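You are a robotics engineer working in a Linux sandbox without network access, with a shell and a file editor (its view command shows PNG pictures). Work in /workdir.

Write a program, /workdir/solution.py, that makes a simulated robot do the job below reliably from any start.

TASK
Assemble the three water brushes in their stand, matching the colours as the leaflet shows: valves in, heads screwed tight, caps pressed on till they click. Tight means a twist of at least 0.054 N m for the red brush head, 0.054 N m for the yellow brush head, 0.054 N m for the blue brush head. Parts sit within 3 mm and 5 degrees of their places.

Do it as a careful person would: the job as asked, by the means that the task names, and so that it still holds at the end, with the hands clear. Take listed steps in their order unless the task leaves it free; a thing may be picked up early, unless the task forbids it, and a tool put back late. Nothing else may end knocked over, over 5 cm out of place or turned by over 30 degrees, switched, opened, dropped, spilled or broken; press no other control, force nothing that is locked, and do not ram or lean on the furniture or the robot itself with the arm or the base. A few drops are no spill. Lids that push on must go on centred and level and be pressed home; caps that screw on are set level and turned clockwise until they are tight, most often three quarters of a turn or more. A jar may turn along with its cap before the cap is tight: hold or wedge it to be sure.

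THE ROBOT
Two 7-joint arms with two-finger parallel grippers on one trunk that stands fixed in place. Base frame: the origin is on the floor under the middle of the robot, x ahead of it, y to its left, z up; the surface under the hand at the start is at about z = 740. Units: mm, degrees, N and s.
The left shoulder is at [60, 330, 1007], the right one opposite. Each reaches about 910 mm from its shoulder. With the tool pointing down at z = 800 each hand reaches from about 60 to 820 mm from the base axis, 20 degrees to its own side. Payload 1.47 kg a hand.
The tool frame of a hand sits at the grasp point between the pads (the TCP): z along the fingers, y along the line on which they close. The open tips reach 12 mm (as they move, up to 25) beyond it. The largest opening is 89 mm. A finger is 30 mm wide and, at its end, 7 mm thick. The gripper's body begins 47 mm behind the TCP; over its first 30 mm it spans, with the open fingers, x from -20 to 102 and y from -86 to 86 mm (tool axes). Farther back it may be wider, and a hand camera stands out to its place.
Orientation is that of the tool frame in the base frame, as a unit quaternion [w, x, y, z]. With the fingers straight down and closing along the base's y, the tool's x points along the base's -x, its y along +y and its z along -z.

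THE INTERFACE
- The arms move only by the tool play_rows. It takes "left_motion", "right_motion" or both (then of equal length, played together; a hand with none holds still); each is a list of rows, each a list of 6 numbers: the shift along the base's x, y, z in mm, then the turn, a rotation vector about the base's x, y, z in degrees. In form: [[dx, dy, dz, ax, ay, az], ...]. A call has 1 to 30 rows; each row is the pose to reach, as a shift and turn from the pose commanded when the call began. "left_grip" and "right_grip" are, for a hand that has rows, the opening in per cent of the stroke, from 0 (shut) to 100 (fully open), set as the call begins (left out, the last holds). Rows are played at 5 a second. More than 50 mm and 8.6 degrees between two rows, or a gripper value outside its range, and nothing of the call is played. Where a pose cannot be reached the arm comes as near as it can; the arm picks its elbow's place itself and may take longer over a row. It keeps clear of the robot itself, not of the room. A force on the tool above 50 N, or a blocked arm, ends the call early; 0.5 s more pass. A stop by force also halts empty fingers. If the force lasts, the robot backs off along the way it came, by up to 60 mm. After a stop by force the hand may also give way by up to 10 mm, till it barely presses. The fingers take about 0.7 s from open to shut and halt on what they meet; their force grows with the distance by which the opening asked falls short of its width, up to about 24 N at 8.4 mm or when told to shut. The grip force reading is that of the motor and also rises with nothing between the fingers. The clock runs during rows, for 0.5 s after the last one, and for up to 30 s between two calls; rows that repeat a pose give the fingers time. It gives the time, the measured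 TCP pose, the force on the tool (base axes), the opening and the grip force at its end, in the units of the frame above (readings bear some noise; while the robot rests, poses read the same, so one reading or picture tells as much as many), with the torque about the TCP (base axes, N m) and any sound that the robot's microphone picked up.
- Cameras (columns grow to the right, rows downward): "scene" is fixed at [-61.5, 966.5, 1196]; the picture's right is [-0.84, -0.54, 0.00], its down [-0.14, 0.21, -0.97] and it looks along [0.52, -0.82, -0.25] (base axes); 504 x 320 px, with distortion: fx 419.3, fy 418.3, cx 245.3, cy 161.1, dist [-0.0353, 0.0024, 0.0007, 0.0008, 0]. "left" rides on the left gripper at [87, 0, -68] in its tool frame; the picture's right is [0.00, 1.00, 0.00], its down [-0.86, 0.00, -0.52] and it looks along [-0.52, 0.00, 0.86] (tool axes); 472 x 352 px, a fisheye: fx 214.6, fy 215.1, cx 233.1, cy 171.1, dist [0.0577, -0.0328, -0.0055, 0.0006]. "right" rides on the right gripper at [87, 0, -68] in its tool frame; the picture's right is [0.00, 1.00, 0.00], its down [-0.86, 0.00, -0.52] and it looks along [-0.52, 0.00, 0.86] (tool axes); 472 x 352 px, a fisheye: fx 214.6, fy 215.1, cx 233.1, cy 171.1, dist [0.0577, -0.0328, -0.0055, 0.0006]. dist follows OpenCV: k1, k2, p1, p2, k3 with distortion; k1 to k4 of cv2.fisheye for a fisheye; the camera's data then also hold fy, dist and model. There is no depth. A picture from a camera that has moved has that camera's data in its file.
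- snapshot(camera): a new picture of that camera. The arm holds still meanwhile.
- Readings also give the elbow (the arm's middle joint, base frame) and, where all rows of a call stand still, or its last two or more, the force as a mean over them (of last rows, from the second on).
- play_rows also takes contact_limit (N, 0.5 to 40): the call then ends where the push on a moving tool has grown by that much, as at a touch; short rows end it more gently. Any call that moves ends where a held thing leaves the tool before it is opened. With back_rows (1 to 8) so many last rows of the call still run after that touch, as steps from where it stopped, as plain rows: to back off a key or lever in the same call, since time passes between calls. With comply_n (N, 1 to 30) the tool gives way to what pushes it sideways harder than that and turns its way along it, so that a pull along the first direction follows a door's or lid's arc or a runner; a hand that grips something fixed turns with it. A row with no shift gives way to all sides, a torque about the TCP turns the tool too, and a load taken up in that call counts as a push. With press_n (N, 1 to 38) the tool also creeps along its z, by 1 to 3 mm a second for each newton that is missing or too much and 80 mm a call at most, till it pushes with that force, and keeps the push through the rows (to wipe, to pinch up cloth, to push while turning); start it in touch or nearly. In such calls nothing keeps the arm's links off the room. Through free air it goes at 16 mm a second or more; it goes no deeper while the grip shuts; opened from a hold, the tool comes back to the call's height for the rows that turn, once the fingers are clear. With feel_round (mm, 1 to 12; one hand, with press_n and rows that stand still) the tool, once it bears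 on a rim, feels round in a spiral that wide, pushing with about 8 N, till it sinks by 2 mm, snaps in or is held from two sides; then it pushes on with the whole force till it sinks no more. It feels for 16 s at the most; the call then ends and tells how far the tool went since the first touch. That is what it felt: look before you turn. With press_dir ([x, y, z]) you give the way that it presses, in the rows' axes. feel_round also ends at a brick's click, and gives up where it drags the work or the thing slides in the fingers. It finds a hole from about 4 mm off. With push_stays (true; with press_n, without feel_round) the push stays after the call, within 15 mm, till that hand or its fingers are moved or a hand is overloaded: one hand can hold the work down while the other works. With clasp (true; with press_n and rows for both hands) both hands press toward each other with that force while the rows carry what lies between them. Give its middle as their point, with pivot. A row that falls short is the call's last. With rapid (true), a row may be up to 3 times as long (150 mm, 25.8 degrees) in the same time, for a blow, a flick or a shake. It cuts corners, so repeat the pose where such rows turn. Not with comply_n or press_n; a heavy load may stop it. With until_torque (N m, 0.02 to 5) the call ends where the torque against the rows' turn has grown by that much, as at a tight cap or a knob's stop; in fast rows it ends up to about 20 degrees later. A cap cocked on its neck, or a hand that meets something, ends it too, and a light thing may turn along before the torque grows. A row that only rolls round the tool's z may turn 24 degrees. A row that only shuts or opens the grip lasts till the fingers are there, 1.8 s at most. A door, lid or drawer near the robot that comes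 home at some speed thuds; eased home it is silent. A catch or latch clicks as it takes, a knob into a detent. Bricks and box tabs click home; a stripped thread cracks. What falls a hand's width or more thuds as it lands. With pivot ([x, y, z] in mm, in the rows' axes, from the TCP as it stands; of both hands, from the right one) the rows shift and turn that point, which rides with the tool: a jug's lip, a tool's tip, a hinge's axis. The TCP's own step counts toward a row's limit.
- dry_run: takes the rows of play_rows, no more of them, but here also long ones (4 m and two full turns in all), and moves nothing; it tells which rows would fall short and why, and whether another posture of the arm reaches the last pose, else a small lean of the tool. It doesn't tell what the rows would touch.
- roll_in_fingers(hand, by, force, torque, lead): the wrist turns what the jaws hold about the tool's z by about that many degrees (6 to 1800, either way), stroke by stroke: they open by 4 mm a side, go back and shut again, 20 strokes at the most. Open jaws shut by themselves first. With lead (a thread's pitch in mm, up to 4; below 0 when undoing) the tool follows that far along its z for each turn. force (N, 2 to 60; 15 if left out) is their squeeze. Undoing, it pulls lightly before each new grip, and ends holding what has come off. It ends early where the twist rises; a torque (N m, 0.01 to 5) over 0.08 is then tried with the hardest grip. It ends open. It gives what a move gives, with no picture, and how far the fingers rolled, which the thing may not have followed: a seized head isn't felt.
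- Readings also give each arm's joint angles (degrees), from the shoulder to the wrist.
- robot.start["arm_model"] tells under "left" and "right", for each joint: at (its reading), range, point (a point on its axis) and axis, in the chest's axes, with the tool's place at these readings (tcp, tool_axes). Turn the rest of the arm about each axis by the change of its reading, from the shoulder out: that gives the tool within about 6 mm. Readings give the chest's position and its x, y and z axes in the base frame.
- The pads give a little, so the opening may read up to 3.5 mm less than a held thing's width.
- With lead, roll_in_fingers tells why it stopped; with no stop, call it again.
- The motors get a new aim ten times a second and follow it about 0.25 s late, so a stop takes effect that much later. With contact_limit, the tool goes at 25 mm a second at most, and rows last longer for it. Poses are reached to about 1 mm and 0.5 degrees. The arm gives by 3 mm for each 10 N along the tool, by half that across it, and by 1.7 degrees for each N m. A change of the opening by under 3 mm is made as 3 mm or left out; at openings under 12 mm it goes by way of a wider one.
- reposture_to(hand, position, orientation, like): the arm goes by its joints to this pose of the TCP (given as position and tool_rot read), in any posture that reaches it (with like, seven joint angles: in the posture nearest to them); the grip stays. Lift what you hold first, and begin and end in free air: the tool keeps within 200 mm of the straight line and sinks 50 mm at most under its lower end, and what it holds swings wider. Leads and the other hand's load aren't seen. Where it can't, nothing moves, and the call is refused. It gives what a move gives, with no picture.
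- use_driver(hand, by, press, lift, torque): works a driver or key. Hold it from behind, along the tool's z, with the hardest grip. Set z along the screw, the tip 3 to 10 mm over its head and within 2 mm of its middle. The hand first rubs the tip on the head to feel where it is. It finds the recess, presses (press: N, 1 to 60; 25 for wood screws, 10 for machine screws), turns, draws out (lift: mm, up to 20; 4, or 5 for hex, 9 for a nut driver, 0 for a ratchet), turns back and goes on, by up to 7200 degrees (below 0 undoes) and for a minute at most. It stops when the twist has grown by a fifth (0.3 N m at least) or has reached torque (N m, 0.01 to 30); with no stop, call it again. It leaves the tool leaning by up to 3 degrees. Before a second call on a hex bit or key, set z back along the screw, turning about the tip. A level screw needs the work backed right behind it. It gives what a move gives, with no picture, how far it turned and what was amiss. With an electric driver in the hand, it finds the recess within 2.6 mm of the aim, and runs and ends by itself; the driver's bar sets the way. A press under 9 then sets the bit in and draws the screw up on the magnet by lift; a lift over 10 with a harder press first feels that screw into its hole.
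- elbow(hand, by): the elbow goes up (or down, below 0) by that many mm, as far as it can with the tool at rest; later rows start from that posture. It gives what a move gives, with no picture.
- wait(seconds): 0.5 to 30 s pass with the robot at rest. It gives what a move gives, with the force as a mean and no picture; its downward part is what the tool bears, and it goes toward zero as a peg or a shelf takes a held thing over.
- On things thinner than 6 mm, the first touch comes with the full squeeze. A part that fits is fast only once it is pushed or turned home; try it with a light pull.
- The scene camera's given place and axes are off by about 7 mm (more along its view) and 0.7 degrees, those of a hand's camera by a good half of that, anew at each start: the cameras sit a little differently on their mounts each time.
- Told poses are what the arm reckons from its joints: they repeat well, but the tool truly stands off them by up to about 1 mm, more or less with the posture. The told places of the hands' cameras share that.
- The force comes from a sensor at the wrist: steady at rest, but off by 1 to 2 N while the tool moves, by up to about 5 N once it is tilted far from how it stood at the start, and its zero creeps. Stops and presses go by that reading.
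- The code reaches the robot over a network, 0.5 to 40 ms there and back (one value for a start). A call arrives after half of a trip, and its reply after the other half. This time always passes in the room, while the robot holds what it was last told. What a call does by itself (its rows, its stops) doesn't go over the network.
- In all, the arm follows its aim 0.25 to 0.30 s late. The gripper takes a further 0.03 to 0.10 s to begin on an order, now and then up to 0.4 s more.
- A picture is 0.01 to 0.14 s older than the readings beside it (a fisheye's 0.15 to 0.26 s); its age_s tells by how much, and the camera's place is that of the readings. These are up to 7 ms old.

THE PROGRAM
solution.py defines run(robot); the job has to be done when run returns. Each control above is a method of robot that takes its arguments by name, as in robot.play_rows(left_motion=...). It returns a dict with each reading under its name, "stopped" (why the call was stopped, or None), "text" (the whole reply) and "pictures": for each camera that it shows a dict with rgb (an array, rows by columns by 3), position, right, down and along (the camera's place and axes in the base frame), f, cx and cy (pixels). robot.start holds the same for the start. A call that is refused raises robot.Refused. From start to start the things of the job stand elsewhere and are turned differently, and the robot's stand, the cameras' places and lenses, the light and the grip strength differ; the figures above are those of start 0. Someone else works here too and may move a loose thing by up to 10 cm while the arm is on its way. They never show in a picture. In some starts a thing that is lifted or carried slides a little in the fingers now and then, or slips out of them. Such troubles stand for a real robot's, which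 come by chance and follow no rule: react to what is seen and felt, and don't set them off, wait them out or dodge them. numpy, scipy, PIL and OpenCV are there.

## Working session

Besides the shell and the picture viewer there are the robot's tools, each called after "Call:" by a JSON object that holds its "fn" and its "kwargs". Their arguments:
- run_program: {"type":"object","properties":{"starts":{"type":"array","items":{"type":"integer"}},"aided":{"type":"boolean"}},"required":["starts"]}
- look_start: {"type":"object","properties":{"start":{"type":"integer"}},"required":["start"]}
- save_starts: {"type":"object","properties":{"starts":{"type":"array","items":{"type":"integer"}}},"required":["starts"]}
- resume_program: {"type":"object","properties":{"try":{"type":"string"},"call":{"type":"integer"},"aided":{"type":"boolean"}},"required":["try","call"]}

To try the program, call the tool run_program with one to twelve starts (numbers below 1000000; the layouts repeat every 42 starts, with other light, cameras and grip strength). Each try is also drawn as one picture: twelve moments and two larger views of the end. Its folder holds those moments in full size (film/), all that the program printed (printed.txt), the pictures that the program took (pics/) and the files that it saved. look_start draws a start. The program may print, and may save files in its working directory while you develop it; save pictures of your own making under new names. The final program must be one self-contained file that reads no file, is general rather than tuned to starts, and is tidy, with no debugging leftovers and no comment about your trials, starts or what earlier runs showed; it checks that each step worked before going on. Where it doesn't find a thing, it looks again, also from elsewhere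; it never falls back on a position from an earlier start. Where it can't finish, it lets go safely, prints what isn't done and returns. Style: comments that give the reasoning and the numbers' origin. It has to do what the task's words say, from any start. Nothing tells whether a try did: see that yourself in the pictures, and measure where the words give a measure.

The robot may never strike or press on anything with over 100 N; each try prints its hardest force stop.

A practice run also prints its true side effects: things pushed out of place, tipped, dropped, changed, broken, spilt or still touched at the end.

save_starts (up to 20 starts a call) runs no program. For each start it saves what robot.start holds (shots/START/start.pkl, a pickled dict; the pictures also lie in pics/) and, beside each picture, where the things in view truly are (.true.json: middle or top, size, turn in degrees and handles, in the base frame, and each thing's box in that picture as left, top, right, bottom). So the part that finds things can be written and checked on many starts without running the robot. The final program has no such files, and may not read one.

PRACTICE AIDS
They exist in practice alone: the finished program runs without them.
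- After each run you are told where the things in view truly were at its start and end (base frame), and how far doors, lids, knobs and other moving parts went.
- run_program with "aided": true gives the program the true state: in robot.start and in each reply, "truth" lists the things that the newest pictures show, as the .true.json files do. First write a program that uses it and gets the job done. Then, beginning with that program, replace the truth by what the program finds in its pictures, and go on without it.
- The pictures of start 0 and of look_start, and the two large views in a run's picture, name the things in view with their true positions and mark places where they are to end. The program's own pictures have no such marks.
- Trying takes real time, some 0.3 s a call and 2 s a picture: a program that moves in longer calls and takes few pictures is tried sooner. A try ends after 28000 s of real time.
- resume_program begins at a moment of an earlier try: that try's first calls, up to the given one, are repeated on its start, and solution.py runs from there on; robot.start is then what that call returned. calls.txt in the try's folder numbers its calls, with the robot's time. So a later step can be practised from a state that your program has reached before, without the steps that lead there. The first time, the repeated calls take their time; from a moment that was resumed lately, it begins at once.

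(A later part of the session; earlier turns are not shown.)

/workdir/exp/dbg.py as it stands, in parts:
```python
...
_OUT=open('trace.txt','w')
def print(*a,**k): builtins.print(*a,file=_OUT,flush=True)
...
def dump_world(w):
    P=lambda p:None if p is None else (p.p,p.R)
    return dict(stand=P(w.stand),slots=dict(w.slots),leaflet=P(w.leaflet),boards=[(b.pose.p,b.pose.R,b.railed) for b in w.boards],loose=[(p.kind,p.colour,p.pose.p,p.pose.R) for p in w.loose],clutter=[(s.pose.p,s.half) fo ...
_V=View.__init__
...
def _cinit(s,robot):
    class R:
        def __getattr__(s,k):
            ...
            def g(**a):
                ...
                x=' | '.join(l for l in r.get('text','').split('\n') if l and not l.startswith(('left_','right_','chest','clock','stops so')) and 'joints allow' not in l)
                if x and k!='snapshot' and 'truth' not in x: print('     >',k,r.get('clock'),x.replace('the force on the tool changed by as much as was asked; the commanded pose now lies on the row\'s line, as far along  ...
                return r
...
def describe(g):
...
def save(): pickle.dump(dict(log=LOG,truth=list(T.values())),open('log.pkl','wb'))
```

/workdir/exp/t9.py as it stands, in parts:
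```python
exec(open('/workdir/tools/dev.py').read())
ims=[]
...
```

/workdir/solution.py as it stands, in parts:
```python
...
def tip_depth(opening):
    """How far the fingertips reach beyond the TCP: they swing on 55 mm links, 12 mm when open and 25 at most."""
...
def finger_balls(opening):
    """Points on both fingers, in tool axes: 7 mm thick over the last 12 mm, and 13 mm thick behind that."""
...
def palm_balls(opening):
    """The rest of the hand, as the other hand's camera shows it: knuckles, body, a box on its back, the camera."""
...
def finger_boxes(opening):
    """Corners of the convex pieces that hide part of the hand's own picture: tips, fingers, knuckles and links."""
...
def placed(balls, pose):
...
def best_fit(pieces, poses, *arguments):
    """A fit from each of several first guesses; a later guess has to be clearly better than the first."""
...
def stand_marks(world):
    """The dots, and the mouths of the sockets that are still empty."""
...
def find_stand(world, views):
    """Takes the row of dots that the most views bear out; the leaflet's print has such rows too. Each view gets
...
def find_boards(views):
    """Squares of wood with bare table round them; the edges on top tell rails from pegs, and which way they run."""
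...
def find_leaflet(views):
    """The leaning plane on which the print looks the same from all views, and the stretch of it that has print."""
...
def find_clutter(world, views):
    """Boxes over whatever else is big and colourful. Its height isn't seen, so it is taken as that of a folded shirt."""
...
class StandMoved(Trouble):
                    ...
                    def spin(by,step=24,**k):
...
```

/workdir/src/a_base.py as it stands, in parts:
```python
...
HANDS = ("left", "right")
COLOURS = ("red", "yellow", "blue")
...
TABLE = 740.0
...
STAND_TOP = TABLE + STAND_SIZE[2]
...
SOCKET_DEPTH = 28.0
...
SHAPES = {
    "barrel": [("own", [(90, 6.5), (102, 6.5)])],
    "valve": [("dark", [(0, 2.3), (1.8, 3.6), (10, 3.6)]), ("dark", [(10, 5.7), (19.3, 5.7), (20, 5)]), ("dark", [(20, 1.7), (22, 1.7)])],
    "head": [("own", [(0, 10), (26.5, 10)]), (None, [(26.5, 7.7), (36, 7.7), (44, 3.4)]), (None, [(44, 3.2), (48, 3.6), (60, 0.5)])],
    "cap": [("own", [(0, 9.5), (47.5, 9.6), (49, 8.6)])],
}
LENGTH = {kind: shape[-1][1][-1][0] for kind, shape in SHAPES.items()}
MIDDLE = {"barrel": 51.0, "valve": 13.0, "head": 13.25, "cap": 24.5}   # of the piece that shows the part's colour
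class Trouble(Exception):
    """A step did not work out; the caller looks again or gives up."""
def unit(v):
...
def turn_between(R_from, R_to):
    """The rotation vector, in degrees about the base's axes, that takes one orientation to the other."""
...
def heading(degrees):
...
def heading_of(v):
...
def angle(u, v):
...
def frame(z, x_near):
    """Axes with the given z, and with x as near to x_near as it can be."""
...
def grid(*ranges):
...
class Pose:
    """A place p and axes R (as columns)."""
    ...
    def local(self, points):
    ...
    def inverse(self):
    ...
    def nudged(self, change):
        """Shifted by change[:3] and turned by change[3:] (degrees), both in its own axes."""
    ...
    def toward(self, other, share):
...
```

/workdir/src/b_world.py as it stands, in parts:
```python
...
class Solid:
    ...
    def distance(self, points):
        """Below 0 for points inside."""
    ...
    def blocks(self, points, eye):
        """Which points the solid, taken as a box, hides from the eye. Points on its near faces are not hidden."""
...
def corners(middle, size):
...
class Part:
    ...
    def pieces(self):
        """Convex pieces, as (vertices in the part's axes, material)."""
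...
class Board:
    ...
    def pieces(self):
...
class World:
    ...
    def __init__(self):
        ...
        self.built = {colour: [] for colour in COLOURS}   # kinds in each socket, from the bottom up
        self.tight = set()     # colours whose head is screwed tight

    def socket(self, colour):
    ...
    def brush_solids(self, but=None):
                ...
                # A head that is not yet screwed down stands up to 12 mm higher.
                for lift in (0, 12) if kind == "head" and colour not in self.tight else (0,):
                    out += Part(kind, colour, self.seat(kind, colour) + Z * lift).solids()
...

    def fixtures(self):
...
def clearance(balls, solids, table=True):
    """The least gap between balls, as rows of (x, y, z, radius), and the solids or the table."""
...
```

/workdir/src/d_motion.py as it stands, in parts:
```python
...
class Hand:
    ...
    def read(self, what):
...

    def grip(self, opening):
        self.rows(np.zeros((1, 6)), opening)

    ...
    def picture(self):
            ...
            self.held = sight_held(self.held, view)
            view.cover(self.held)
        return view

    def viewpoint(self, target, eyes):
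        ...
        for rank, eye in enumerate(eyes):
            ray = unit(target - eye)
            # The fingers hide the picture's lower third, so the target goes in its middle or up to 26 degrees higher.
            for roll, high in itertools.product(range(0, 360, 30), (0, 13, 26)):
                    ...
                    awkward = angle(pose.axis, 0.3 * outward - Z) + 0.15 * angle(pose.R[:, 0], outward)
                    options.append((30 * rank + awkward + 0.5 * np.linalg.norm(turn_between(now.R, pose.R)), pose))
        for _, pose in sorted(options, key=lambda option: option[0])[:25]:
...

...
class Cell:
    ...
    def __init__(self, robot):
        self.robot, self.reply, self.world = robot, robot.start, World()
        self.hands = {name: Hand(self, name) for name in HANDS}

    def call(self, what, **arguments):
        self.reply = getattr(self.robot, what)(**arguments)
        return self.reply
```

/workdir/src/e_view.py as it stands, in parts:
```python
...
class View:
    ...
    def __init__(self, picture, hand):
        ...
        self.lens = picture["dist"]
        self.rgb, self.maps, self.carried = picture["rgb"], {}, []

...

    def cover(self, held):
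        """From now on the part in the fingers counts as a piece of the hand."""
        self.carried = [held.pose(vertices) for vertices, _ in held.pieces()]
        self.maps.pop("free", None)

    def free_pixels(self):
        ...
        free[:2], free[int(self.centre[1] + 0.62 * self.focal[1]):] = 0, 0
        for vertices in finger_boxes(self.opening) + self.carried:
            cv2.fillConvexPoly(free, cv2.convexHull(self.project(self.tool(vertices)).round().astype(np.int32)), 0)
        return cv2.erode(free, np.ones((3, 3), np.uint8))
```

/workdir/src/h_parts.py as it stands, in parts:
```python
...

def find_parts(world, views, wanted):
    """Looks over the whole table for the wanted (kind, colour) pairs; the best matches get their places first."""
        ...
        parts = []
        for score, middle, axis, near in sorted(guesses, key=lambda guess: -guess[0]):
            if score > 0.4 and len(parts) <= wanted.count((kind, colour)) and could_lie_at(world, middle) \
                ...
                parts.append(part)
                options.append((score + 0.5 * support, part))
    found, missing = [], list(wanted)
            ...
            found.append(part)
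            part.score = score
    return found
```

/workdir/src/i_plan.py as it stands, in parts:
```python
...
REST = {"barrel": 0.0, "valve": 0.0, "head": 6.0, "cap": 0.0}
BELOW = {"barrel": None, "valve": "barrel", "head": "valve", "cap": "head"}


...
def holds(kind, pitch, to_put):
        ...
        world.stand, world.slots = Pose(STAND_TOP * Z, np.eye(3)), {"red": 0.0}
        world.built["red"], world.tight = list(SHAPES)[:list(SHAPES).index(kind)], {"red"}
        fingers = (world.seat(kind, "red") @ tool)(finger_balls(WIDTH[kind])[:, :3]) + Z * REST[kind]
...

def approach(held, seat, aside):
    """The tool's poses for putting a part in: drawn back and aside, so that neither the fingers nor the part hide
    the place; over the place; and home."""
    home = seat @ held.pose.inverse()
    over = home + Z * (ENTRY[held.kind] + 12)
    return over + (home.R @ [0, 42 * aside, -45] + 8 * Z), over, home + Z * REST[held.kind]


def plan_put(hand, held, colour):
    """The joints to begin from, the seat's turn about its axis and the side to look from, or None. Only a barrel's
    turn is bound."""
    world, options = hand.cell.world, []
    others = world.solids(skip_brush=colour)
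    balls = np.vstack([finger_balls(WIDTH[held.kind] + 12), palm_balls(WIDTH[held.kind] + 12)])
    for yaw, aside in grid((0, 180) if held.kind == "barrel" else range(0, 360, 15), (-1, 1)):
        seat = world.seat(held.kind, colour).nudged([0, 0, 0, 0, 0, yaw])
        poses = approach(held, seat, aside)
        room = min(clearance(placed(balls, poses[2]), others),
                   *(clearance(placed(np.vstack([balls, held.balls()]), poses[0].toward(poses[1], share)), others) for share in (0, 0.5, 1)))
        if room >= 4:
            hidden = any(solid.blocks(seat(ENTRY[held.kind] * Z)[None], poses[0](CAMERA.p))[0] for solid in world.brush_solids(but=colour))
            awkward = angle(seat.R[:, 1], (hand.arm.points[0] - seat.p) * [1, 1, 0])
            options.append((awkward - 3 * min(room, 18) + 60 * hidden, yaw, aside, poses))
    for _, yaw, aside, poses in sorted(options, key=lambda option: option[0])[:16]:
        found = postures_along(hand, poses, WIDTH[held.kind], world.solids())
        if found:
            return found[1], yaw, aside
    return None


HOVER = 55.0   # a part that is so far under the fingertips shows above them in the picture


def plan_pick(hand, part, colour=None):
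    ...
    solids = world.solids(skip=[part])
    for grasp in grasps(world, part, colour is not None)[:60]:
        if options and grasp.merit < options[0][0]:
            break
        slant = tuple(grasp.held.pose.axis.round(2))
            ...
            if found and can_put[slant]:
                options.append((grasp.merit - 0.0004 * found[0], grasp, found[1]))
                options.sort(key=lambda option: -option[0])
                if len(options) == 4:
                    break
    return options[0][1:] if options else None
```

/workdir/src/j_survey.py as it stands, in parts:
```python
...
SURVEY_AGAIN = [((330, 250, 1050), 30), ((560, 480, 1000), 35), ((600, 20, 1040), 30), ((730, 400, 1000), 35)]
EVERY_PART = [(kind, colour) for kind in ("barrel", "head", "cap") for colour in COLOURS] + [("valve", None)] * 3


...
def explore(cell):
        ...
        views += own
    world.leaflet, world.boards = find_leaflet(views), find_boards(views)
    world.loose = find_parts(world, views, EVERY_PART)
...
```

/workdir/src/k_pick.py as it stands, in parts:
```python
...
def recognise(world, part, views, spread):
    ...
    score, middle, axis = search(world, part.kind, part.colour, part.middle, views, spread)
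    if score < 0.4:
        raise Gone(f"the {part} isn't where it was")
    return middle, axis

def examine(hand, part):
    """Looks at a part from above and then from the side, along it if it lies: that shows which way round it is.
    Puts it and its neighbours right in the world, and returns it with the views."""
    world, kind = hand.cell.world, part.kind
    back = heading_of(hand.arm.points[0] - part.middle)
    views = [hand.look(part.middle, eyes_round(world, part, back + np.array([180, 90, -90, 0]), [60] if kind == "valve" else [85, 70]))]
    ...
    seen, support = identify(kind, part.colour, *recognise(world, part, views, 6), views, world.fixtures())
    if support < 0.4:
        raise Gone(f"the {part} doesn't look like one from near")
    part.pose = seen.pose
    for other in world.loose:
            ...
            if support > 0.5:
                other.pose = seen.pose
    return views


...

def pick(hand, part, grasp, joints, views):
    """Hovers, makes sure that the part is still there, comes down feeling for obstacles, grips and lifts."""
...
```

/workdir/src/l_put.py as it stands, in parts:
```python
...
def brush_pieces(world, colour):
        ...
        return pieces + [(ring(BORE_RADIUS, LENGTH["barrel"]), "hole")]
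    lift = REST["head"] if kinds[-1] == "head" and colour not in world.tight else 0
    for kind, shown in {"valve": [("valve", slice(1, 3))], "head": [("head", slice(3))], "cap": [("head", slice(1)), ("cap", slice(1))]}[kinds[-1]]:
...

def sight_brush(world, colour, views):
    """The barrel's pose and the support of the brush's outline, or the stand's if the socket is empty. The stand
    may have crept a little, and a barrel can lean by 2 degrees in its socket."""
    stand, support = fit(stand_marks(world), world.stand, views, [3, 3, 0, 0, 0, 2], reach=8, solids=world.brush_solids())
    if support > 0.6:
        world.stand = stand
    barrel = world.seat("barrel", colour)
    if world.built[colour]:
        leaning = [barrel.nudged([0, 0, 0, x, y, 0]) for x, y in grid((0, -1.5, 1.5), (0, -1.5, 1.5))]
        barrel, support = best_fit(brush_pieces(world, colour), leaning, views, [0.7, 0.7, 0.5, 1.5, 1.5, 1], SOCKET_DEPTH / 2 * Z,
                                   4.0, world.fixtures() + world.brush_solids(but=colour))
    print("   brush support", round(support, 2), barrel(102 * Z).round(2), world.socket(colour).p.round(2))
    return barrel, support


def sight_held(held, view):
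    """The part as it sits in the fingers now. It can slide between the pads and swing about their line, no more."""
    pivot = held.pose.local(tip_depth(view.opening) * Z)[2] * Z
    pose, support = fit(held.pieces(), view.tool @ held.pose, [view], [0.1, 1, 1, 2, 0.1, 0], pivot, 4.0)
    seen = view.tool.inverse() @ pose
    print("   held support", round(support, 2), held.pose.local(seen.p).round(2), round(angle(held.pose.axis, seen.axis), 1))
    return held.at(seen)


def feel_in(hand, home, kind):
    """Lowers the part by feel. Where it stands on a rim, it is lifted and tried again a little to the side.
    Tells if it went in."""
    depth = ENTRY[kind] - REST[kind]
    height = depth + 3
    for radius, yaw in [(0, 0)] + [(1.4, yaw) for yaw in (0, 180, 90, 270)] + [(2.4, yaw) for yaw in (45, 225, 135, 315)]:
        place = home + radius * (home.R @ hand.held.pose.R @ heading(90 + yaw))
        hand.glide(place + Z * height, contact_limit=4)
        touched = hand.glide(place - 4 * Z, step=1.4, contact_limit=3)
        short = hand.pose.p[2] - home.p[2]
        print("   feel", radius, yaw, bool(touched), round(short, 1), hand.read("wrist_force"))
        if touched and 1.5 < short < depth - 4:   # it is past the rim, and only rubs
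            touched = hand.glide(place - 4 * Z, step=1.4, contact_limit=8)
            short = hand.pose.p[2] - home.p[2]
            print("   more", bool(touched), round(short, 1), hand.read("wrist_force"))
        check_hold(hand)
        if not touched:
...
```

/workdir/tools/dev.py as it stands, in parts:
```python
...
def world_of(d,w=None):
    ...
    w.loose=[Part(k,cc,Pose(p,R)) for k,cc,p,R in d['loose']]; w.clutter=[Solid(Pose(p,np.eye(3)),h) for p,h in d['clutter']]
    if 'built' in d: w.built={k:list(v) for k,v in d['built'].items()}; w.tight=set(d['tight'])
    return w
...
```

View /workdir/v/a.png

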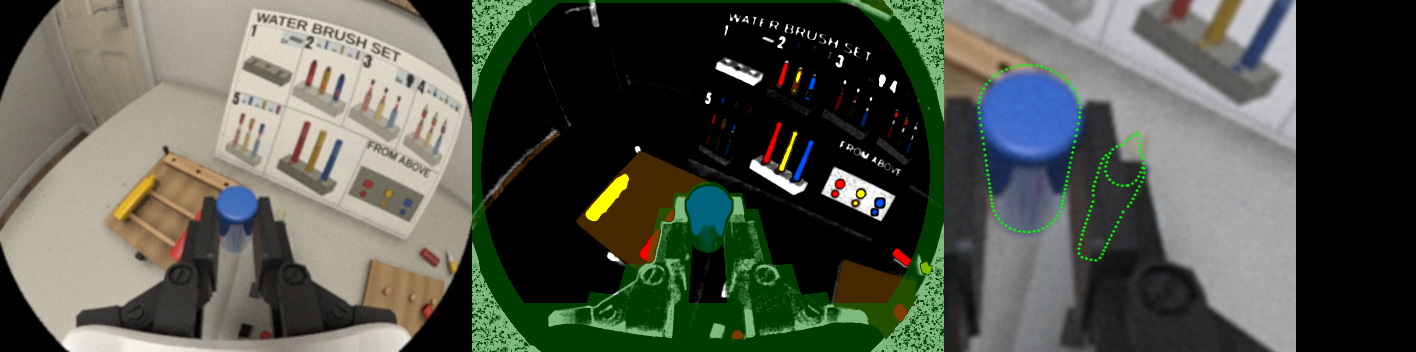

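```bash
cd /workdir && export OMP_NUM_THREADS=1 && python - <<'E'
import re
def sub(f,a,b,n=1):
    s=open(f).read(); assert a in s,(f,a); open(f,'w').write(s.replace(a,b) if n==0 else s.replace(a,b,n))
# world
sub('src/b_world.py','''        self.tight = set()     # colours whose head is screwed tight
''','''        self.fast = set()      # those of them, as (kind, colour), that are felt to be home
        self.mistaken = []     # places where something looked like a part from afar, but not from near
''')
sub('src/b_world.py','''kind == "head" and colour not in self.tight else''','''kind == "head" and (kind, colour) not in self.fast else''')
sub('src/a_base.py','''LENGTH = {kind''','''KINDS = list(SHAPES)
LENGTH = {kind''')
# cell
sub('src/d_motion.py','''        self.hands = {name: Hand(self, name) for name in HANDS}

    def call(self, what, **arguments):
        self.reply = getattr(self.robot, what)(**arguments)
        return self.reply
''','''        self.hands = {name: Hand(self, name) for name in HANDS}
        self.clicks = 0     # heard so far
        self.setbacks = 0   # since the last part went home
        self.chance = np.random.default_rng(0)

    def call(self, what, **arguments):
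        self.reply = getattr(self.robot, what)(**arguments)
        self.clicks += any(line.startswith("heard") and ("snap" in line or "click" in line) for line in self.reply["text"].splitlines())
        return self.reply

    def whim(self, size):
        """A random cost that comes in after a setback, so that the same choice isn't made over and over."""
        return self.chance.uniform(0, size) * min(self.setbacks / 2, 1)

    def nearest_first(self, point):
        return sorted(self.hands.values(), key=lambda hand: -hand.side * point[1])
''')
sub('src/d_motion.py','''options.append((30 * rank + awkward + 0.5 * np.linalg.norm(turn_between(now.R, pose.R)), pose))''',
'''options.append((cost + awkward + 0.5 * np.linalg.norm(turn_between(now.R, pose.R)), pose))''')
sub('src/d_motion.py','''            ray = unit(target - eye)
''','''            ray, cost = unit(target - eye), 30 * rank + self.cell.whim(120)
''')
sub('src/d_motion.py','''    def grip(self, opening):''','''    def spin(self, middle, to, step=22.0, **options):
        """Rolls an upright tool to so many degrees clockwise from the middle pose. Tells why it stopped, or None."""
        by = to + turn_between(middle.R, self.aim.R)[2]
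        count = int(abs(by) / step) + 1
        self.asked = middle.nudged([0, 0, 0, 0, 0, to])
        # The last row comes twice, since the wrist lags behind.
        return self.rows([[0, 0, 0, 0, 0, -by * min(i + 1, count) / count] for i in range(count + 1)], **options)

    def grip(self, opening):''')
# parts
sub('src/h_parts.py','''    options.sort(key=lambda option: -option[0])
    options[0][2].sure = options[0][0] - options[1][0]
    return options[0][2], options[0][1]''','''    _, support, part = max(options, key=lambda option: option[0])
    return part, support''')
sub('src/h_parts.py','''        for score, middle, axis, near in sorted(guesses, key=lambda guess: -guess[0]):''','''        for score, middle, axis, near in sorted(guesses, key=lambda guess: doubt(world, guess[1]) - guess[0]):''')
sub('src/h_parts.py','''options.append((score + 0.5 * support, part))''','''options.append((score + 0.5 * support - doubt(world, middle), part))''')
sub('src/h_parts.py','''            part.score = score
''','')
sub('src/h_parts.py','''def find_parts(''','''def doubt(world, point):
    return 0.4 * sum(np.linalg.norm(point - place) < 12 for place in world.mistaken)


def find_parts(''')
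# plan
sub('src/i_plan.py','''BELOW = {"barrel": None, "valve": "barrel", "head": "valve", "cap": "head"}
''','')
sub('src/i_plan.py','''world.built["red"], world.tight = list(SHAPES)[:list(SHAPES).index(kind)], {"red"}''','''world.built["red"], world.fast = KINDS[:KINDS.index(kind)], {("head", "red")}''')
s=open('src/i_plan.py').read()
a=s.index('def approach('); b=s.index('HOVER = 55')
s=s[:a]+'''def approach(held, seat, aside):
    """The tool's poses for putting a part in: drawn back and aside, so that neither the fingers nor the part hide
    the place; risen from there; over the place; and home."""
    home = seat @ held.pose.inverse()
    over = home + Z * (ENTRY[held.kind] + 12)
    back = home + (home.R @ [0, 42 * aside, -50] + Z * {"barrel": 48, "valve": 30, "head": 35, "cap": 5}[held.kind])
    return back, back + Z * max(over.p[2] - back.p[2], 0), over, home + Z * REST[held.kind]


def plan_put(hand, held, colour):
    """The joints to begin from, the seat's turn about its axis and the side to look from, or None. Only a barrel's
    turn is bound."""
    world, options = hand.cell.world, []
    others = world.solids(skip_brush=colour)
    balls = np.vstack([finger_balls(WIDTH[held.kind] + 12), palm_balls(WIDTH[held.kind] + 12)])
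    laden = np.vstack([balls, held.balls()])
    for yaw, aside in grid((0, 180) if held.kind == "barrel" else range(0, 360, 15), (-1, 1)):
        seat = world.seat(held.kind, colour).nudged([0, 0, 0, 0, 0, yaw])
        back, risen, over, home = poses = approach(held, seat, aside)
        room = min(clearance(placed(balls, home), others), *(clearance(placed(laden, pose), others) for pose in (back, risen.toward(over, 0.5), over)))
        if room >= 4:
            hidden = any(solid.blocks(seat(ENTRY[held.kind] * Z)[None], back(CAMERA.p))[0] for solid in world.brush_solids(but=colour))
            awkward = angle(seat.R[:, 1], (hand.arm.points[0] - seat.p) * [1, 1, 0])
            options.append((awkward - 3 * min(room, 18) + 60 * hidden + hand.cell.whim(80), yaw, aside, poses))
    for _, yaw, aside, poses in sorted(options, key=lambda option: option[0])[:16]:
        found = postures_along(hand, poses, WIDTH[held.kind], world.solids())
        if found:
            return found[1], yaw, aside
    return None


'''+s[b:]
s=s.replace('''    for grasp in grasps(world, part, colour is not None)[:60]:
        if options and grasp.merit < options[0][0]:
            break''','''    rated = [(grasp.merit - hand.cell.whim(0.3), grasp) for grasp in grasps(world, part, colour is not None)]
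    for merit, grasp in sorted(rated, key=lambda option: -option[0])[:60]:
        if options and merit < options[0][0]:
            break''').replace("options.append((grasp.merit - 0.0004 * found[0]","options.append((merit - 0.0004 * found[0]")
open('src/i_plan.py','w').write(s)
# survey
s=open('src/j_survey.py').read()
s=s.replace('''EVERY_PART = [(kind, colour) for kind in ("barrel", "head", "cap") for colour in COLOURS] + [("valve", None)] * 3
''','')
a=s.index('    world.leaflet, world.boards = find_leaflet(views), find_boards(views)')
s=s[:a]+'''    world.leaflet = find_leaflet(views)
    take_stock(cell, views)


def take_stock(cell, views=None):
    """Finds everything loose anew. Where that has not helped before, it also looks from other places."""
    world = cell.world
    if views is None:
        places = SURVEY + (SURVEY_AGAIN if cell.setbacks > 1 else [])
        views = [view for hand in cell.hands.values() for view in survey(hand, places)]
        find_stand(world, views)
    for view in views:
        view.cover([solid.pose(corners(np.zeros(3), 2 * solid.half)) for solid in world.brush_solids()])
    world.boards = find_boards(views)
    wanted = [(kind, None if kind == "valve" else colour) for kind in KINDS for colour in COLOURS if kind not in world.built[colour]]
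    world.loose = find_parts(world, views, wanted)
    world.clutter = find_clutter(world, views)
'''
open('src/j_survey.py','w').write(s)
sub('src/e_view.py','''    def cover(self, held):
        """From now on the part in the fingers counts as a piece of the hand."""
        self.carried = [held.pose(vertices) for vertices, _ in held.pieces()]
''','''    def cover(self, pieces):
        """From now on these convex pieces count as being in the way, like the hand."""
        self.covers += pieces
''')
sub('src/e_view.py','self.rgb, self.maps, self.carried =','self.rgb, self.maps, self.covers =')
sub('src/e_view.py','''        for vertices in finger_boxes(self.opening) + self.carried:
            cv2.fillConvexPoly(free, cv2.convexHull(self.project(self.tool(vertices)).round().astype(np.int32)), 0)''','''        for vertices in [*map(self.tool, finger_boxes(self.opening)), *self.covers]:
            cv2.fillConvexPoly(free, cv2.convexHull(self.project(vertices).round().astype(np.int32)), 0)''')
sub('src/d_motion.py','view.cover(self.held)','view.cover([(view.tool @ self.held.pose)(vertices) for vertices, _ in self.held.pieces()])')
# pick
sub('src/k_pick.py','''    if score < 0.4:
        raise Gone(''','''    if score < 0.4:
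        world.mistaken.append(part.middle)
        raise Gone(''')
sub('src/k_pick.py','''    if support < 0.4:
        raise Gone(''','''    if support < 0.4:
        world.mistaken.append(part.middle)
        raise Gone(''')
sub('src/k_pick.py','''Puts it and its neighbours right in the world, and returns it with the views."""
    world, kind = hand.cell.world, part.kind
''','''Puts it and its neighbours right in the world."""
    world, kind = hand.cell.world, part.kind
    hand.other.park()
    hand.grip(0)
''')
sub('src/k_pick.py','''                other.pose = seen.pose
    return views
''','''                other.pose = seen.pose
''')
sub('src/k_pick.py','def pick(hand, part, grasp, joints, views):','def pick(hand, part, grasp, joints):')
open('src/k_pick.py','a').write('''

def lay_down(hand):
    """Sets the held part down by feel on a free patch of the table: lying, unless the hand would be too level for that."""
    world, held = hand.cell.world, hand.held
    solids, fingers = world.solids(), held.pose.R[2]
    spots = grid(range(380, 701, 40), range(-400, 401, 40), [TABLE])
    room = np.min([solid.distance(spots) for solid in solids], axis=0)
    spots = spots[np.argsort(np.linalg.norm(spots - [420, 180 * hand.side, TABLE], axis=1) - 8 * np.minimum(room, 90))]
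    for spot, yaw in itertools.product(spots[:8], (180, 135, 225, 90, 270, 0)):
        if abs(fingers[2]) < 0.85:
            pose = lay(held.kind, spot + Z * LYING_HEIGHT[held.kind], heading(yaw))
        else:
            pose = Pose(spot + Z * LENGTH[held.kind] * (fingers[2] > 0), frame(-Z * np.sign(fingers[2]), heading(yaw)))
        tool = pose @ held.pose.inverse()
        found = postures_along(hand, [tool + HOVER * Z, tool + 5 * Z], WIDTH[held.kind], solids)
        if found:
            hand.go(found[1], tool + HOVER * Z)
            if not hand.glide(tool + 15 * Z, contact_limit=3):
                hand.glide(tool - 6 * Z, step=1.5, contact_limit=2)
            check_hold(hand)
            hand.grip(hand.opening + 9)
            hand.held = None
            world.loose.append(held.at(pose))
            hand.glide(hand.aim + 20 * Z, step=5.0)
            hand.glide(tool + (HOVER + 15) * Z)
            return
    raise Trouble(f"there is no room to lay the {held} down")
''')
# put
s=open('src/l_put.py').read()
s=s.replace('''kinds[-1] == "head" and colour not in world.tight else 0''','''kinds[-1] == "head" and ("head", colour) not in world.fast else 0''')
a=s.index('def sight_brush(')
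s=s[:a]+'''def sight_brush(world, colour, views):
    """The pose of a barrel in its socket, where it can lean by 2 degrees. The stand may have crept a little; if
    neither it nor the brush shows where it should, it was moved."""
    stand, stand_support = fit(stand_marks(world), world.stand, views, [3, 3, 0, 0, 0, 2], reach=8, solids=world.brush_solids())
    if stand_support > 0.6:
        world.stand = stand
    barrel = world.seat("barrel", colour)
    if world.built[colour]:
        leaning = [barrel.nudged([0, 0, 0, x, y, 0]) for x, y in grid((0, -1.5, 1.5), (0, -1.5, 1.5))]
        seen, support = best_fit(brush_pieces(world, colour), leaning, views, [0.7, 0.7, 0.5, 1.5, 1.5, 1], SOCKET_DEPTH / 2 * Z,
                                 4.0, world.fixtures() + world.brush_solids(but=colour))
        if support > 0.4:
            return seen
    if stand_support > 0.6:
        return barrel
    raise StandMoved("the stand isn't where it was")


def sight_held(held, view):
    """The part as it sits in the fingers now. It can slide between the pads and swing about their line, no more."""
    pivot = held.pose.local(tip_depth(view.opening) * Z)[2] * Z
    pose, support = fit(held.pieces(), view.tool @ held.pose, [view], [0.1, 1, 1, 2, 0.1, 0], pivot, 4.0)
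    return held.at(view.tool.inverse() @ pose)


def feel_in(hand, home, kind):
    """Lowers the part by feel. Where it stands on a rim, it is lifted and tried again a little to the side.
    Tells if it went in."""
    depth = ENTRY[kind] - REST[kind]
    height = depth + 3
    for radius, yaw in [(0, 0)] + [(1.4, yaw) for yaw in (0, 180, 90, 270)] + [(2.4, yaw) for yaw in (45, 225, 135, 315)]:
        place = home + radius * (home.R @ hand.held.pose.R @ heading(90 + yaw))
        hand.glide(place + Z * height, contact_limit=4)
        if not hand.glide(place - 5 * Z, step=1.4, contact_limit=3):
            return False
        if 1.5 < hand.pose.p[2] - home.p[2] < depth - 4 and holding(hand):   # it is past the rim, and only rubs
            hand.glide(place - 2 * Z, step=1.4, contact_limit=6)
        short = hand.pose.p[2] - home.p[2]
        if short < 0.55 * depth or not holding(hand):   # one that slid out of the fingers here may well have dropped in
            return True
        height = short + 4
        hand.glide(hand.aim + 4 * Z)
    return False


def put(hand, colour):
    """Carries the held part to its place in that colour's socket, sets it in and lets go."""
    world, kind = hand.cell.world, hand.held.kind
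    found = plan_put(hand, hand.held, colour)
    if found is None:
        raise Trouble(f"the {hand.name} hand can't put the {hand.held} in as it holds it")
    joints, yaw, aside = found
    back, risen, over, home = approach(hand.held, world.seat(kind, colour).nudged([0, 0, 0, 0, 0, yaw]), aside)
    hand.go(joints, back)
    views = []
    while len(views) < 2:
        if views and (hand.glide(risen, contact_limit=5) or hand.glide(over, contact_limit=5)):
            check_hold(hand)
            hand.glide(risen + 20 * Z)
            raise StandMoved(f"the {hand.held} met something on its way over the stand")
        views.append(hand.picture())
        check_hold(hand)
        barrel = sight_brush(world, colour, views)
        seat = world.seat(kind, colour).nudged([0, 0, 0, 0, 0, yaw])
        seat.p[:2] = barrel(Z * (seat.p[2] + ENTRY[kind] / 2 - barrel.p[2]))[:2]
        back, risen, over, home = approach(hand.held, seat, aside)
    if not feel_in(hand, home, kind):
        hand.glide(over + 10 * Z)
        raise Trouble(f"the {hand.held} doesn't go in")
    hand.grip(WIDTH[kind] + 12)
    hand.held = None
    world.built[colour].append(kind)
    hand.glide(hand.aim + (-25 * home.axis * [1, 1, 0] + 12 * Z), step=10.0)
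    hand.glide(over + (-45 * home.axis + 25 * Z))
'''
open('src/l_put.py','w').write(s)
open('src/m_fasten.py','w').write('''

# ---------------------------------------------------------------- making a part fast

SWEEP = 110.0   # a stroke of screwing runs this far to either side of a middle pose
TWIST = 0.13    # N m: tight is 0.054; the reading has 0.01 of noise, and the thread's own drag is as much


def upright_over(hand, colour, low, opening, sweep=0.0):
    """Brings a hand, the given one if it can, upright over a brush and takes a look at that. Returns the hand, and
    the pose that has its tips at the height low, where it has room to roll by the sweep both ways."""
    world = hand.cell.world
    solids, balls = world.solids(skip_brush=colour), np.vstack([finger_balls(opening), palm_balls(opening)])
    at = np.array([*world.socket(colour).p[:2], low + tip_depth(opening)])
    for hand in (hand, hand.other):
        hand.other.park()
        options = []
        for yaw in range(-120, 121, 15):
            pose = Pose(at, frame(-Z, heading(heading_of(at - hand.arm.points[0]) + yaw)))
            room = min(clearance(placed(balls, pose.nudged([0, 0, 0, 0, 0, by])), solids) for by in np.arange(-sweep, sweep + 1, 10))
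            if room >= 2:
                options.append((abs(yaw) - 5 * min(room, 15) + hand.cell.whim(60), pose))
        for _, pose in sorted(options, key=lambda option: option[0]):
            high = Pose([*at[:2], STAND_TOP + 200], pose.R)
            found = postures_along(hand, [high, pose], opening, solids)
            if found and abs(found[1][6]) + sweep < 140:
                hand.grip(opening)
                hand.go(found[1], high)
                sight_brush(world, colour, [hand.picture()])
                return hand, Pose([*world.socket(colour).p[:2], at[2]], pose.R)
    raise Trouble(f"no hand can get over the {colour} brush")


def press(hand, kind, colour):
    """Feels with the shut fingertips that a part is there at its height, and pushes it home: a cap till it clicks."""
    cell, world = hand.cell, hand.cell.world
    hand, home = upright_over(hand, colour, world.seat(kind, colour).p[2] + LENGTH[kind], 0)
    try:
        if not (hand.glide(home + 12 * Z, contact_limit=3) or hand.glide(home - 5 * Z, step=1.4, contact_limit=2)):
            world.built[colour].pop()
            raise Gone(f"there is no {kind} in the {colour} brush")
        for force in (14, 22, 30) if kind == "cap" else (6,):
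            hand.glide(home - 15 * Z, step=1.0, contact_limit=force)
            if cell.clicks:
                break
        if hand.pose.p[2] > home.p[2] + 3 or kind == "cap" and not cell.clicks:
            raise Trouble(f"the {kind} of the {colour} brush doesn't go home")
    finally:
        hand.glide(home + 60 * Z)


def screw(hand, colour):
    """Turns a head down in strokes, some three turns in all, till the twist stays high with the wrist at rest."""
    world, opening = hand.cell.world, WIDTH["head"] + 12
    hand, middle = upright_over(hand, colour, world.seat("head", colour).p[2] + 10, opening, SWEEP)
    try:
        if hand.glide(middle, contact_limit=3):
            raise Trouble(f"the fingers don't get round the {colour} head")
        for _ in range(10):
            hand.spin(middle, -SWEEP)
            hand.grip(0)
            if hand.opening < WIDTH["head"] - 3.5:
                world.built[colour].pop()
                raise Gone(f"there is no head on the {colour} brush")
            at_rest = hand.read("torque")[2]
            # The thread's start jolts the wrist too. Only on its seat does the twist keep growing, by 0.012 N m a degree.
            if hand.spin(middle, SWEEP - 10, 12.0, until_torque=0.04):
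                stop = -turn_between(middle.R, hand.pose.R)[2]
                for more in range(3, 31, 3):
                    hand.spin(middle, stop + more)
                    if hand.read("torque")[2] - at_rest >= TWIST:
                        return
            hand.grip(opening)
        raise Trouble(f"the {colour} head doesn't get tight")
    finally:
        hand.grip(opening)
        hand.glide(hand.aim + 90 * Z)
''')
open('src/n_job.py','w').write('''

# ---------------------------------------------------------------- the job

PATIENCE = 10   # setbacks in a row before a kind of part is given up


def take(cell, part, colours, least):
    """Picks a part up with a grasp of at least that merit which suits one of the colours' places (None: any grasp).
    Returns (hand, colour), or None if there is no such grasp."""
    for hand, colour in itertools.product(cell.nearest_first(part.middle), colours):
        if any(grasp.merit >= least for grasp in grasps(cell.world, part, colour is not None)):
            hand.other.park()
            plan = plan_pick(hand, part, colour)
            if plan and plan[0].merit >= least:
                pick(hand, part, *plan)
                return hand, colour
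    return None


def fetch(cell, part, colours):
    """Takes a part so that it can be put in, and returns (hand, colour). Where it lies too awkwardly for that, it is
    laid somewhere better first; where the fingers have no room at all, its neighbours are."""
    world = cell.world
    for moved in range(3):
        examine(cell.nearest_first(part.middle)[0], part)
        taken = take(cell, part, colours, 0.5) or not moved and take(cell, part, [None], 0.7) \\
            or take(cell, part, colours, -1) or take(cell, part, [None], -1)
        if taken and taken[1]:
            return taken
        if taken:
            lay_down(taken[0])
            part = world.loose[-1]
            continue
        for other in sorted(world.loose, key=lambda other: np.linalg.norm(other.middle - part.middle)):
            if other is not part and near(other.solids(), part.middle, 30 + LENGTH[part.kind] / 2) and grasps(world, other, False):
                examine(cell.nearest_first(other.middle)[0], other)
                taken = take(cell, other, [None], -1)
                if taken:
                    lay_down(taken[0])
                    break
        else:
            break
    raise Trouble(f"the fingers find no hold on the {part}")


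def bring(cell, kind, colours):
    """Puts the handiest part of a kind into one of the colours' brushes. Returns (hand, colour)."""
    world = cell.world
    parts = [part for part in world.loose if part.kind == kind and part.colour in (None, *colours)]
    if not parts:
        raise Gone(f"no {kind} is in sight")
    part = max(parts, key=lambda part: max([grasp.merit for grasp in grasps(world, part)] + [-1]) + cell.whim(3))
    hand, colour = fetch(cell, part, [part.colour] if part.colour else colours)
    for last in (False, False, True):
        try:
            put(hand, colour)
            return hand, colour
        except Trouble as trouble:
            if last or not holding(hand):
                raise
            print(trouble)
            cell.setbacks += 1
            if isinstance(trouble, StandMoved):
                seek_stand(hand)


def recover(cell, trouble):
    """Frees the hands, and looks the table over if anything isn't where it was thought to be."""
    lost = isinstance(trouble, (Gone, StandMoved))
    for hand in cell.hands.values():
        if holding(hand):
            lay_down(hand)
        elif hand.held:
            hand.held, lost = None, True
    if lost or cell.setbacks % 3 == 0:
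        take_stock(cell)


def fit_all(cell, kind):
    """One step of the leaflet: that kind of part for every brush that is ready for it."""
    world, trouble = cell.world, None
    cell.setbacks = 0
    while cell.setbacks < PATIENCE:
        ready = [colour for colour in COLOURS if sum((other, colour) in world.fast for other in KINDS) == KINDS.index(kind)]
        if not ready:
            return
        try:
            if trouble:
                recover(cell, trouble)
            colour = next((colour for colour in ready if kind in world.built[colour]), None)
            if colour:
                hand = cell.nearest_first(world.socket(colour).p)[0]
            else:
                cell.clicks = 0
                hand, colour = bring(cell, kind, ready)
            if kind == "head":
                screw(hand, colour)
            else:
                press(hand, kind, colour)
            world.fast.add((kind, colour))
            cell.setbacks, trouble = 0, None
        except (Trouble, cell.robot.Refused) as error:
            print(error)
            cell.setbacks, trouble = cell.setbacks + 1, error


def withdraw(cell):
    for hand in cell.hands.values():
        try:
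            if holding(hand):
                lay_down(hand)
            hand.park()
        except Trouble as trouble:
            print(trouble)


def run(robot):
    cell = Cell(robot)
    try:
        explore(cell)
        for kind in KINDS:
            fit_all(cell, kind)
    except Trouble as trouble:
        print(trouble)
    withdraw(cell)
    undone = [f"{colour} {kind}" for kind in KINDS for colour in COLOURS if (kind, colour) not in cell.world.fast]
    print("Not done: " + ", ".join(undone) if undone else "All three brushes are assembled.")
''')
# dev hooks
s=open('exp/dbg.py').read()
s=s.replace("tight=set(w.tight))","fast=set(w.fast))").replace("k!='snapshot' and 'truth' not in x:","k!='snapshot' and 'truth' not in x and 'changed by as much' not in x and 'torque grew' not in x or 'heard' in x:")
s+='''
def _wrap(name,after=None,before=None):
    f=globals()[name]
    def wrapped(*a,**k):
        if before: before(*a,**k)
        r=f(*a,**k)
        if after: after(r,*a,**k)
        return r
    globals()[name]=wrapped
def _caller(n=3):
    import sys
    f=sys._getframe(n); return f.f_code.co_name
def _clock(): return CELL[0].reply['clock']
def _near_truth(p):
    ts=[t for t in (LAST[0] or []) if 'centre' in t and p.kind in t['name'] and (p.colour or '') in t['name']]
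    if not ts: return ''
    L={'red':58,'yellow':60,'blue':63}[p.colour] if p.kind=='head' else LENGTH[p.kind]; m=p.pose(L/2*Z)
    t=min(ts,key=lambda t:np.linalg.norm(m-t['centre'])); return f"err {(m-t['centre']).round(1)} tilt {angle(p.pose.axis,Z):.0f}/{t['tilt']}"
_fit=fit
def fit(*a,**k):
    r=_fit(*a,**k); c=_caller(2)
    if c in('sight_brush','pick'): print(f'     {c} fit {r[1]:.2f}',r[0].p.round(1))
    return r
_wrap('best_fit',lambda r,*a,**k:_caller()=='sight_brush' and print(f'     brush {r[1]:.2f}',r[0](102*Z).round(1)))
def _sh(r,held,view):
    s=_fit(r.pieces(),view.tool@r.pose,[view],np.zeros(6),reach=1.5)[1]
    print(f'     held {s:.2f}',held.pose.local(r.middle).round(1)-MIDDLE[r.kind]*Z,f'{angle(held.pose.axis,r.pose.axis):.1f}',_near_truth(r.at(view.tool@r.pose)))
_wrap('sight_held',_sh)
_wrap('examine',lambda r,h,p:print('   examined',p,p.middle.round(1),p.pose.axis,_near_truth(p)),lambda h,p:print(f'EXAMINE {p} {h.name} t={_clock()}',p.middle.round()))
_wrap('pick',lambda r,h,*a:print('   picked w',h.opening),lambda h,p,g,j:print(f'PICK {p} {h.name} t={_clock()}',describe(g)))
_wrap('put',None,lambda h,c:print(f'PUT {h.held} {c} t={_clock()}'))
_wrap('feel_in',lambda r,h,home,k:print('   in',r),lambda h,home,k:print('   home',home.p.round(1)))
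_wrap('lay_down',None,lambda h:print(f'LAY {h.held} t={_clock()}'))
_wrap('press',None,lambda h,k,c:print(f'PRESS {k} {c} t={_clock()}'))
_wrap('screw',None,lambda h,c:print(f'SCREW {c} t={_clock()}'))
_wrap('upright_over',lambda r,h,c,*a:print('   over',r[0].name,r[1].p.round(1),[(t['name'].split()[-1],t['centre'],t['tilt']) for t in LAST[0] or [] if 'centre' in t and np.linalg.norm(np.array(t['centre'][:2])-r[1].p[:2])<20 and t['centre'][2]>790]))
_wrap('take_stock',lambda r,c,*a:print('STOCK',_clock(),'stand',c.world.stand.p.round(),'boards',len(c.world.boards),'clutter',len(c.world.clutter),[f'{p} {p.middle.round()}' for p in c.world.loose]))
_wrap('calibrate',lambda r,h,*a:print('   calib',h.name,r,h.mount.p,h.bias))
_G=Hand.glide
def _glide(s,pose,*a,**k):
    r=_G(s,pose,*a,**k)
    if r: print(f'     touch {_caller(2)} lim {k.get("contact_limit")} at',s.pose.p.round(1),'short',(s.pose.p-pose.p).round(1),'F',s.read('wrist_force'),'w',s.opening)
    return r
Hand.glide=_glide
_S=Hand.spin
def _spin(s,m,to,*a,**k):
    r=_S(s,m,to,*a,**k)
    if to!=-SWEEP: _OUT.write(f' [{to:.0f}{"!" if r else ""} {s.read("torque")[2]:.2f}]')
    return r
Hand.spin=_spin
_run=run
def run(robot):
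    t0=time.time(); c0=time.process_time()
    try: _run(robot)
    except Exception: print(traceback.format_exc()); builtins.print(traceback.format_exc()[-200:])
    finally:
        save(); w=CELL[0].world; print('END',_clock(),'real',round(time.time()-t0),'cpu',round(time.process_time()-c0))
        builtins.print(len(w.fast),'fast; clock',_clock(),'real',round(time.time()-t0),'cpu',round(time.process_time()-c0))
'''
open('exp/dbg.py','w').write(s)
sub('tools/dev.py',"w.tight=set(d['tight'])","w.fast=set(d['fast']) if 'fast' in d else {('head',c) for c in d['tight']}")
E
./build.sh exp/dbg.py; python -m pyflakes solution.py 2>/dev/null | head; nproc; free -g | head -2; df -h . | tail -1; du -sh runs
```

```text
1998 solution.py
1
               total        used        free      shared  buff/cache   available
Mem:               3           0           3           0           0           3
/dev/vda        252G  2.1G   80G   3% /
578M	runs
```

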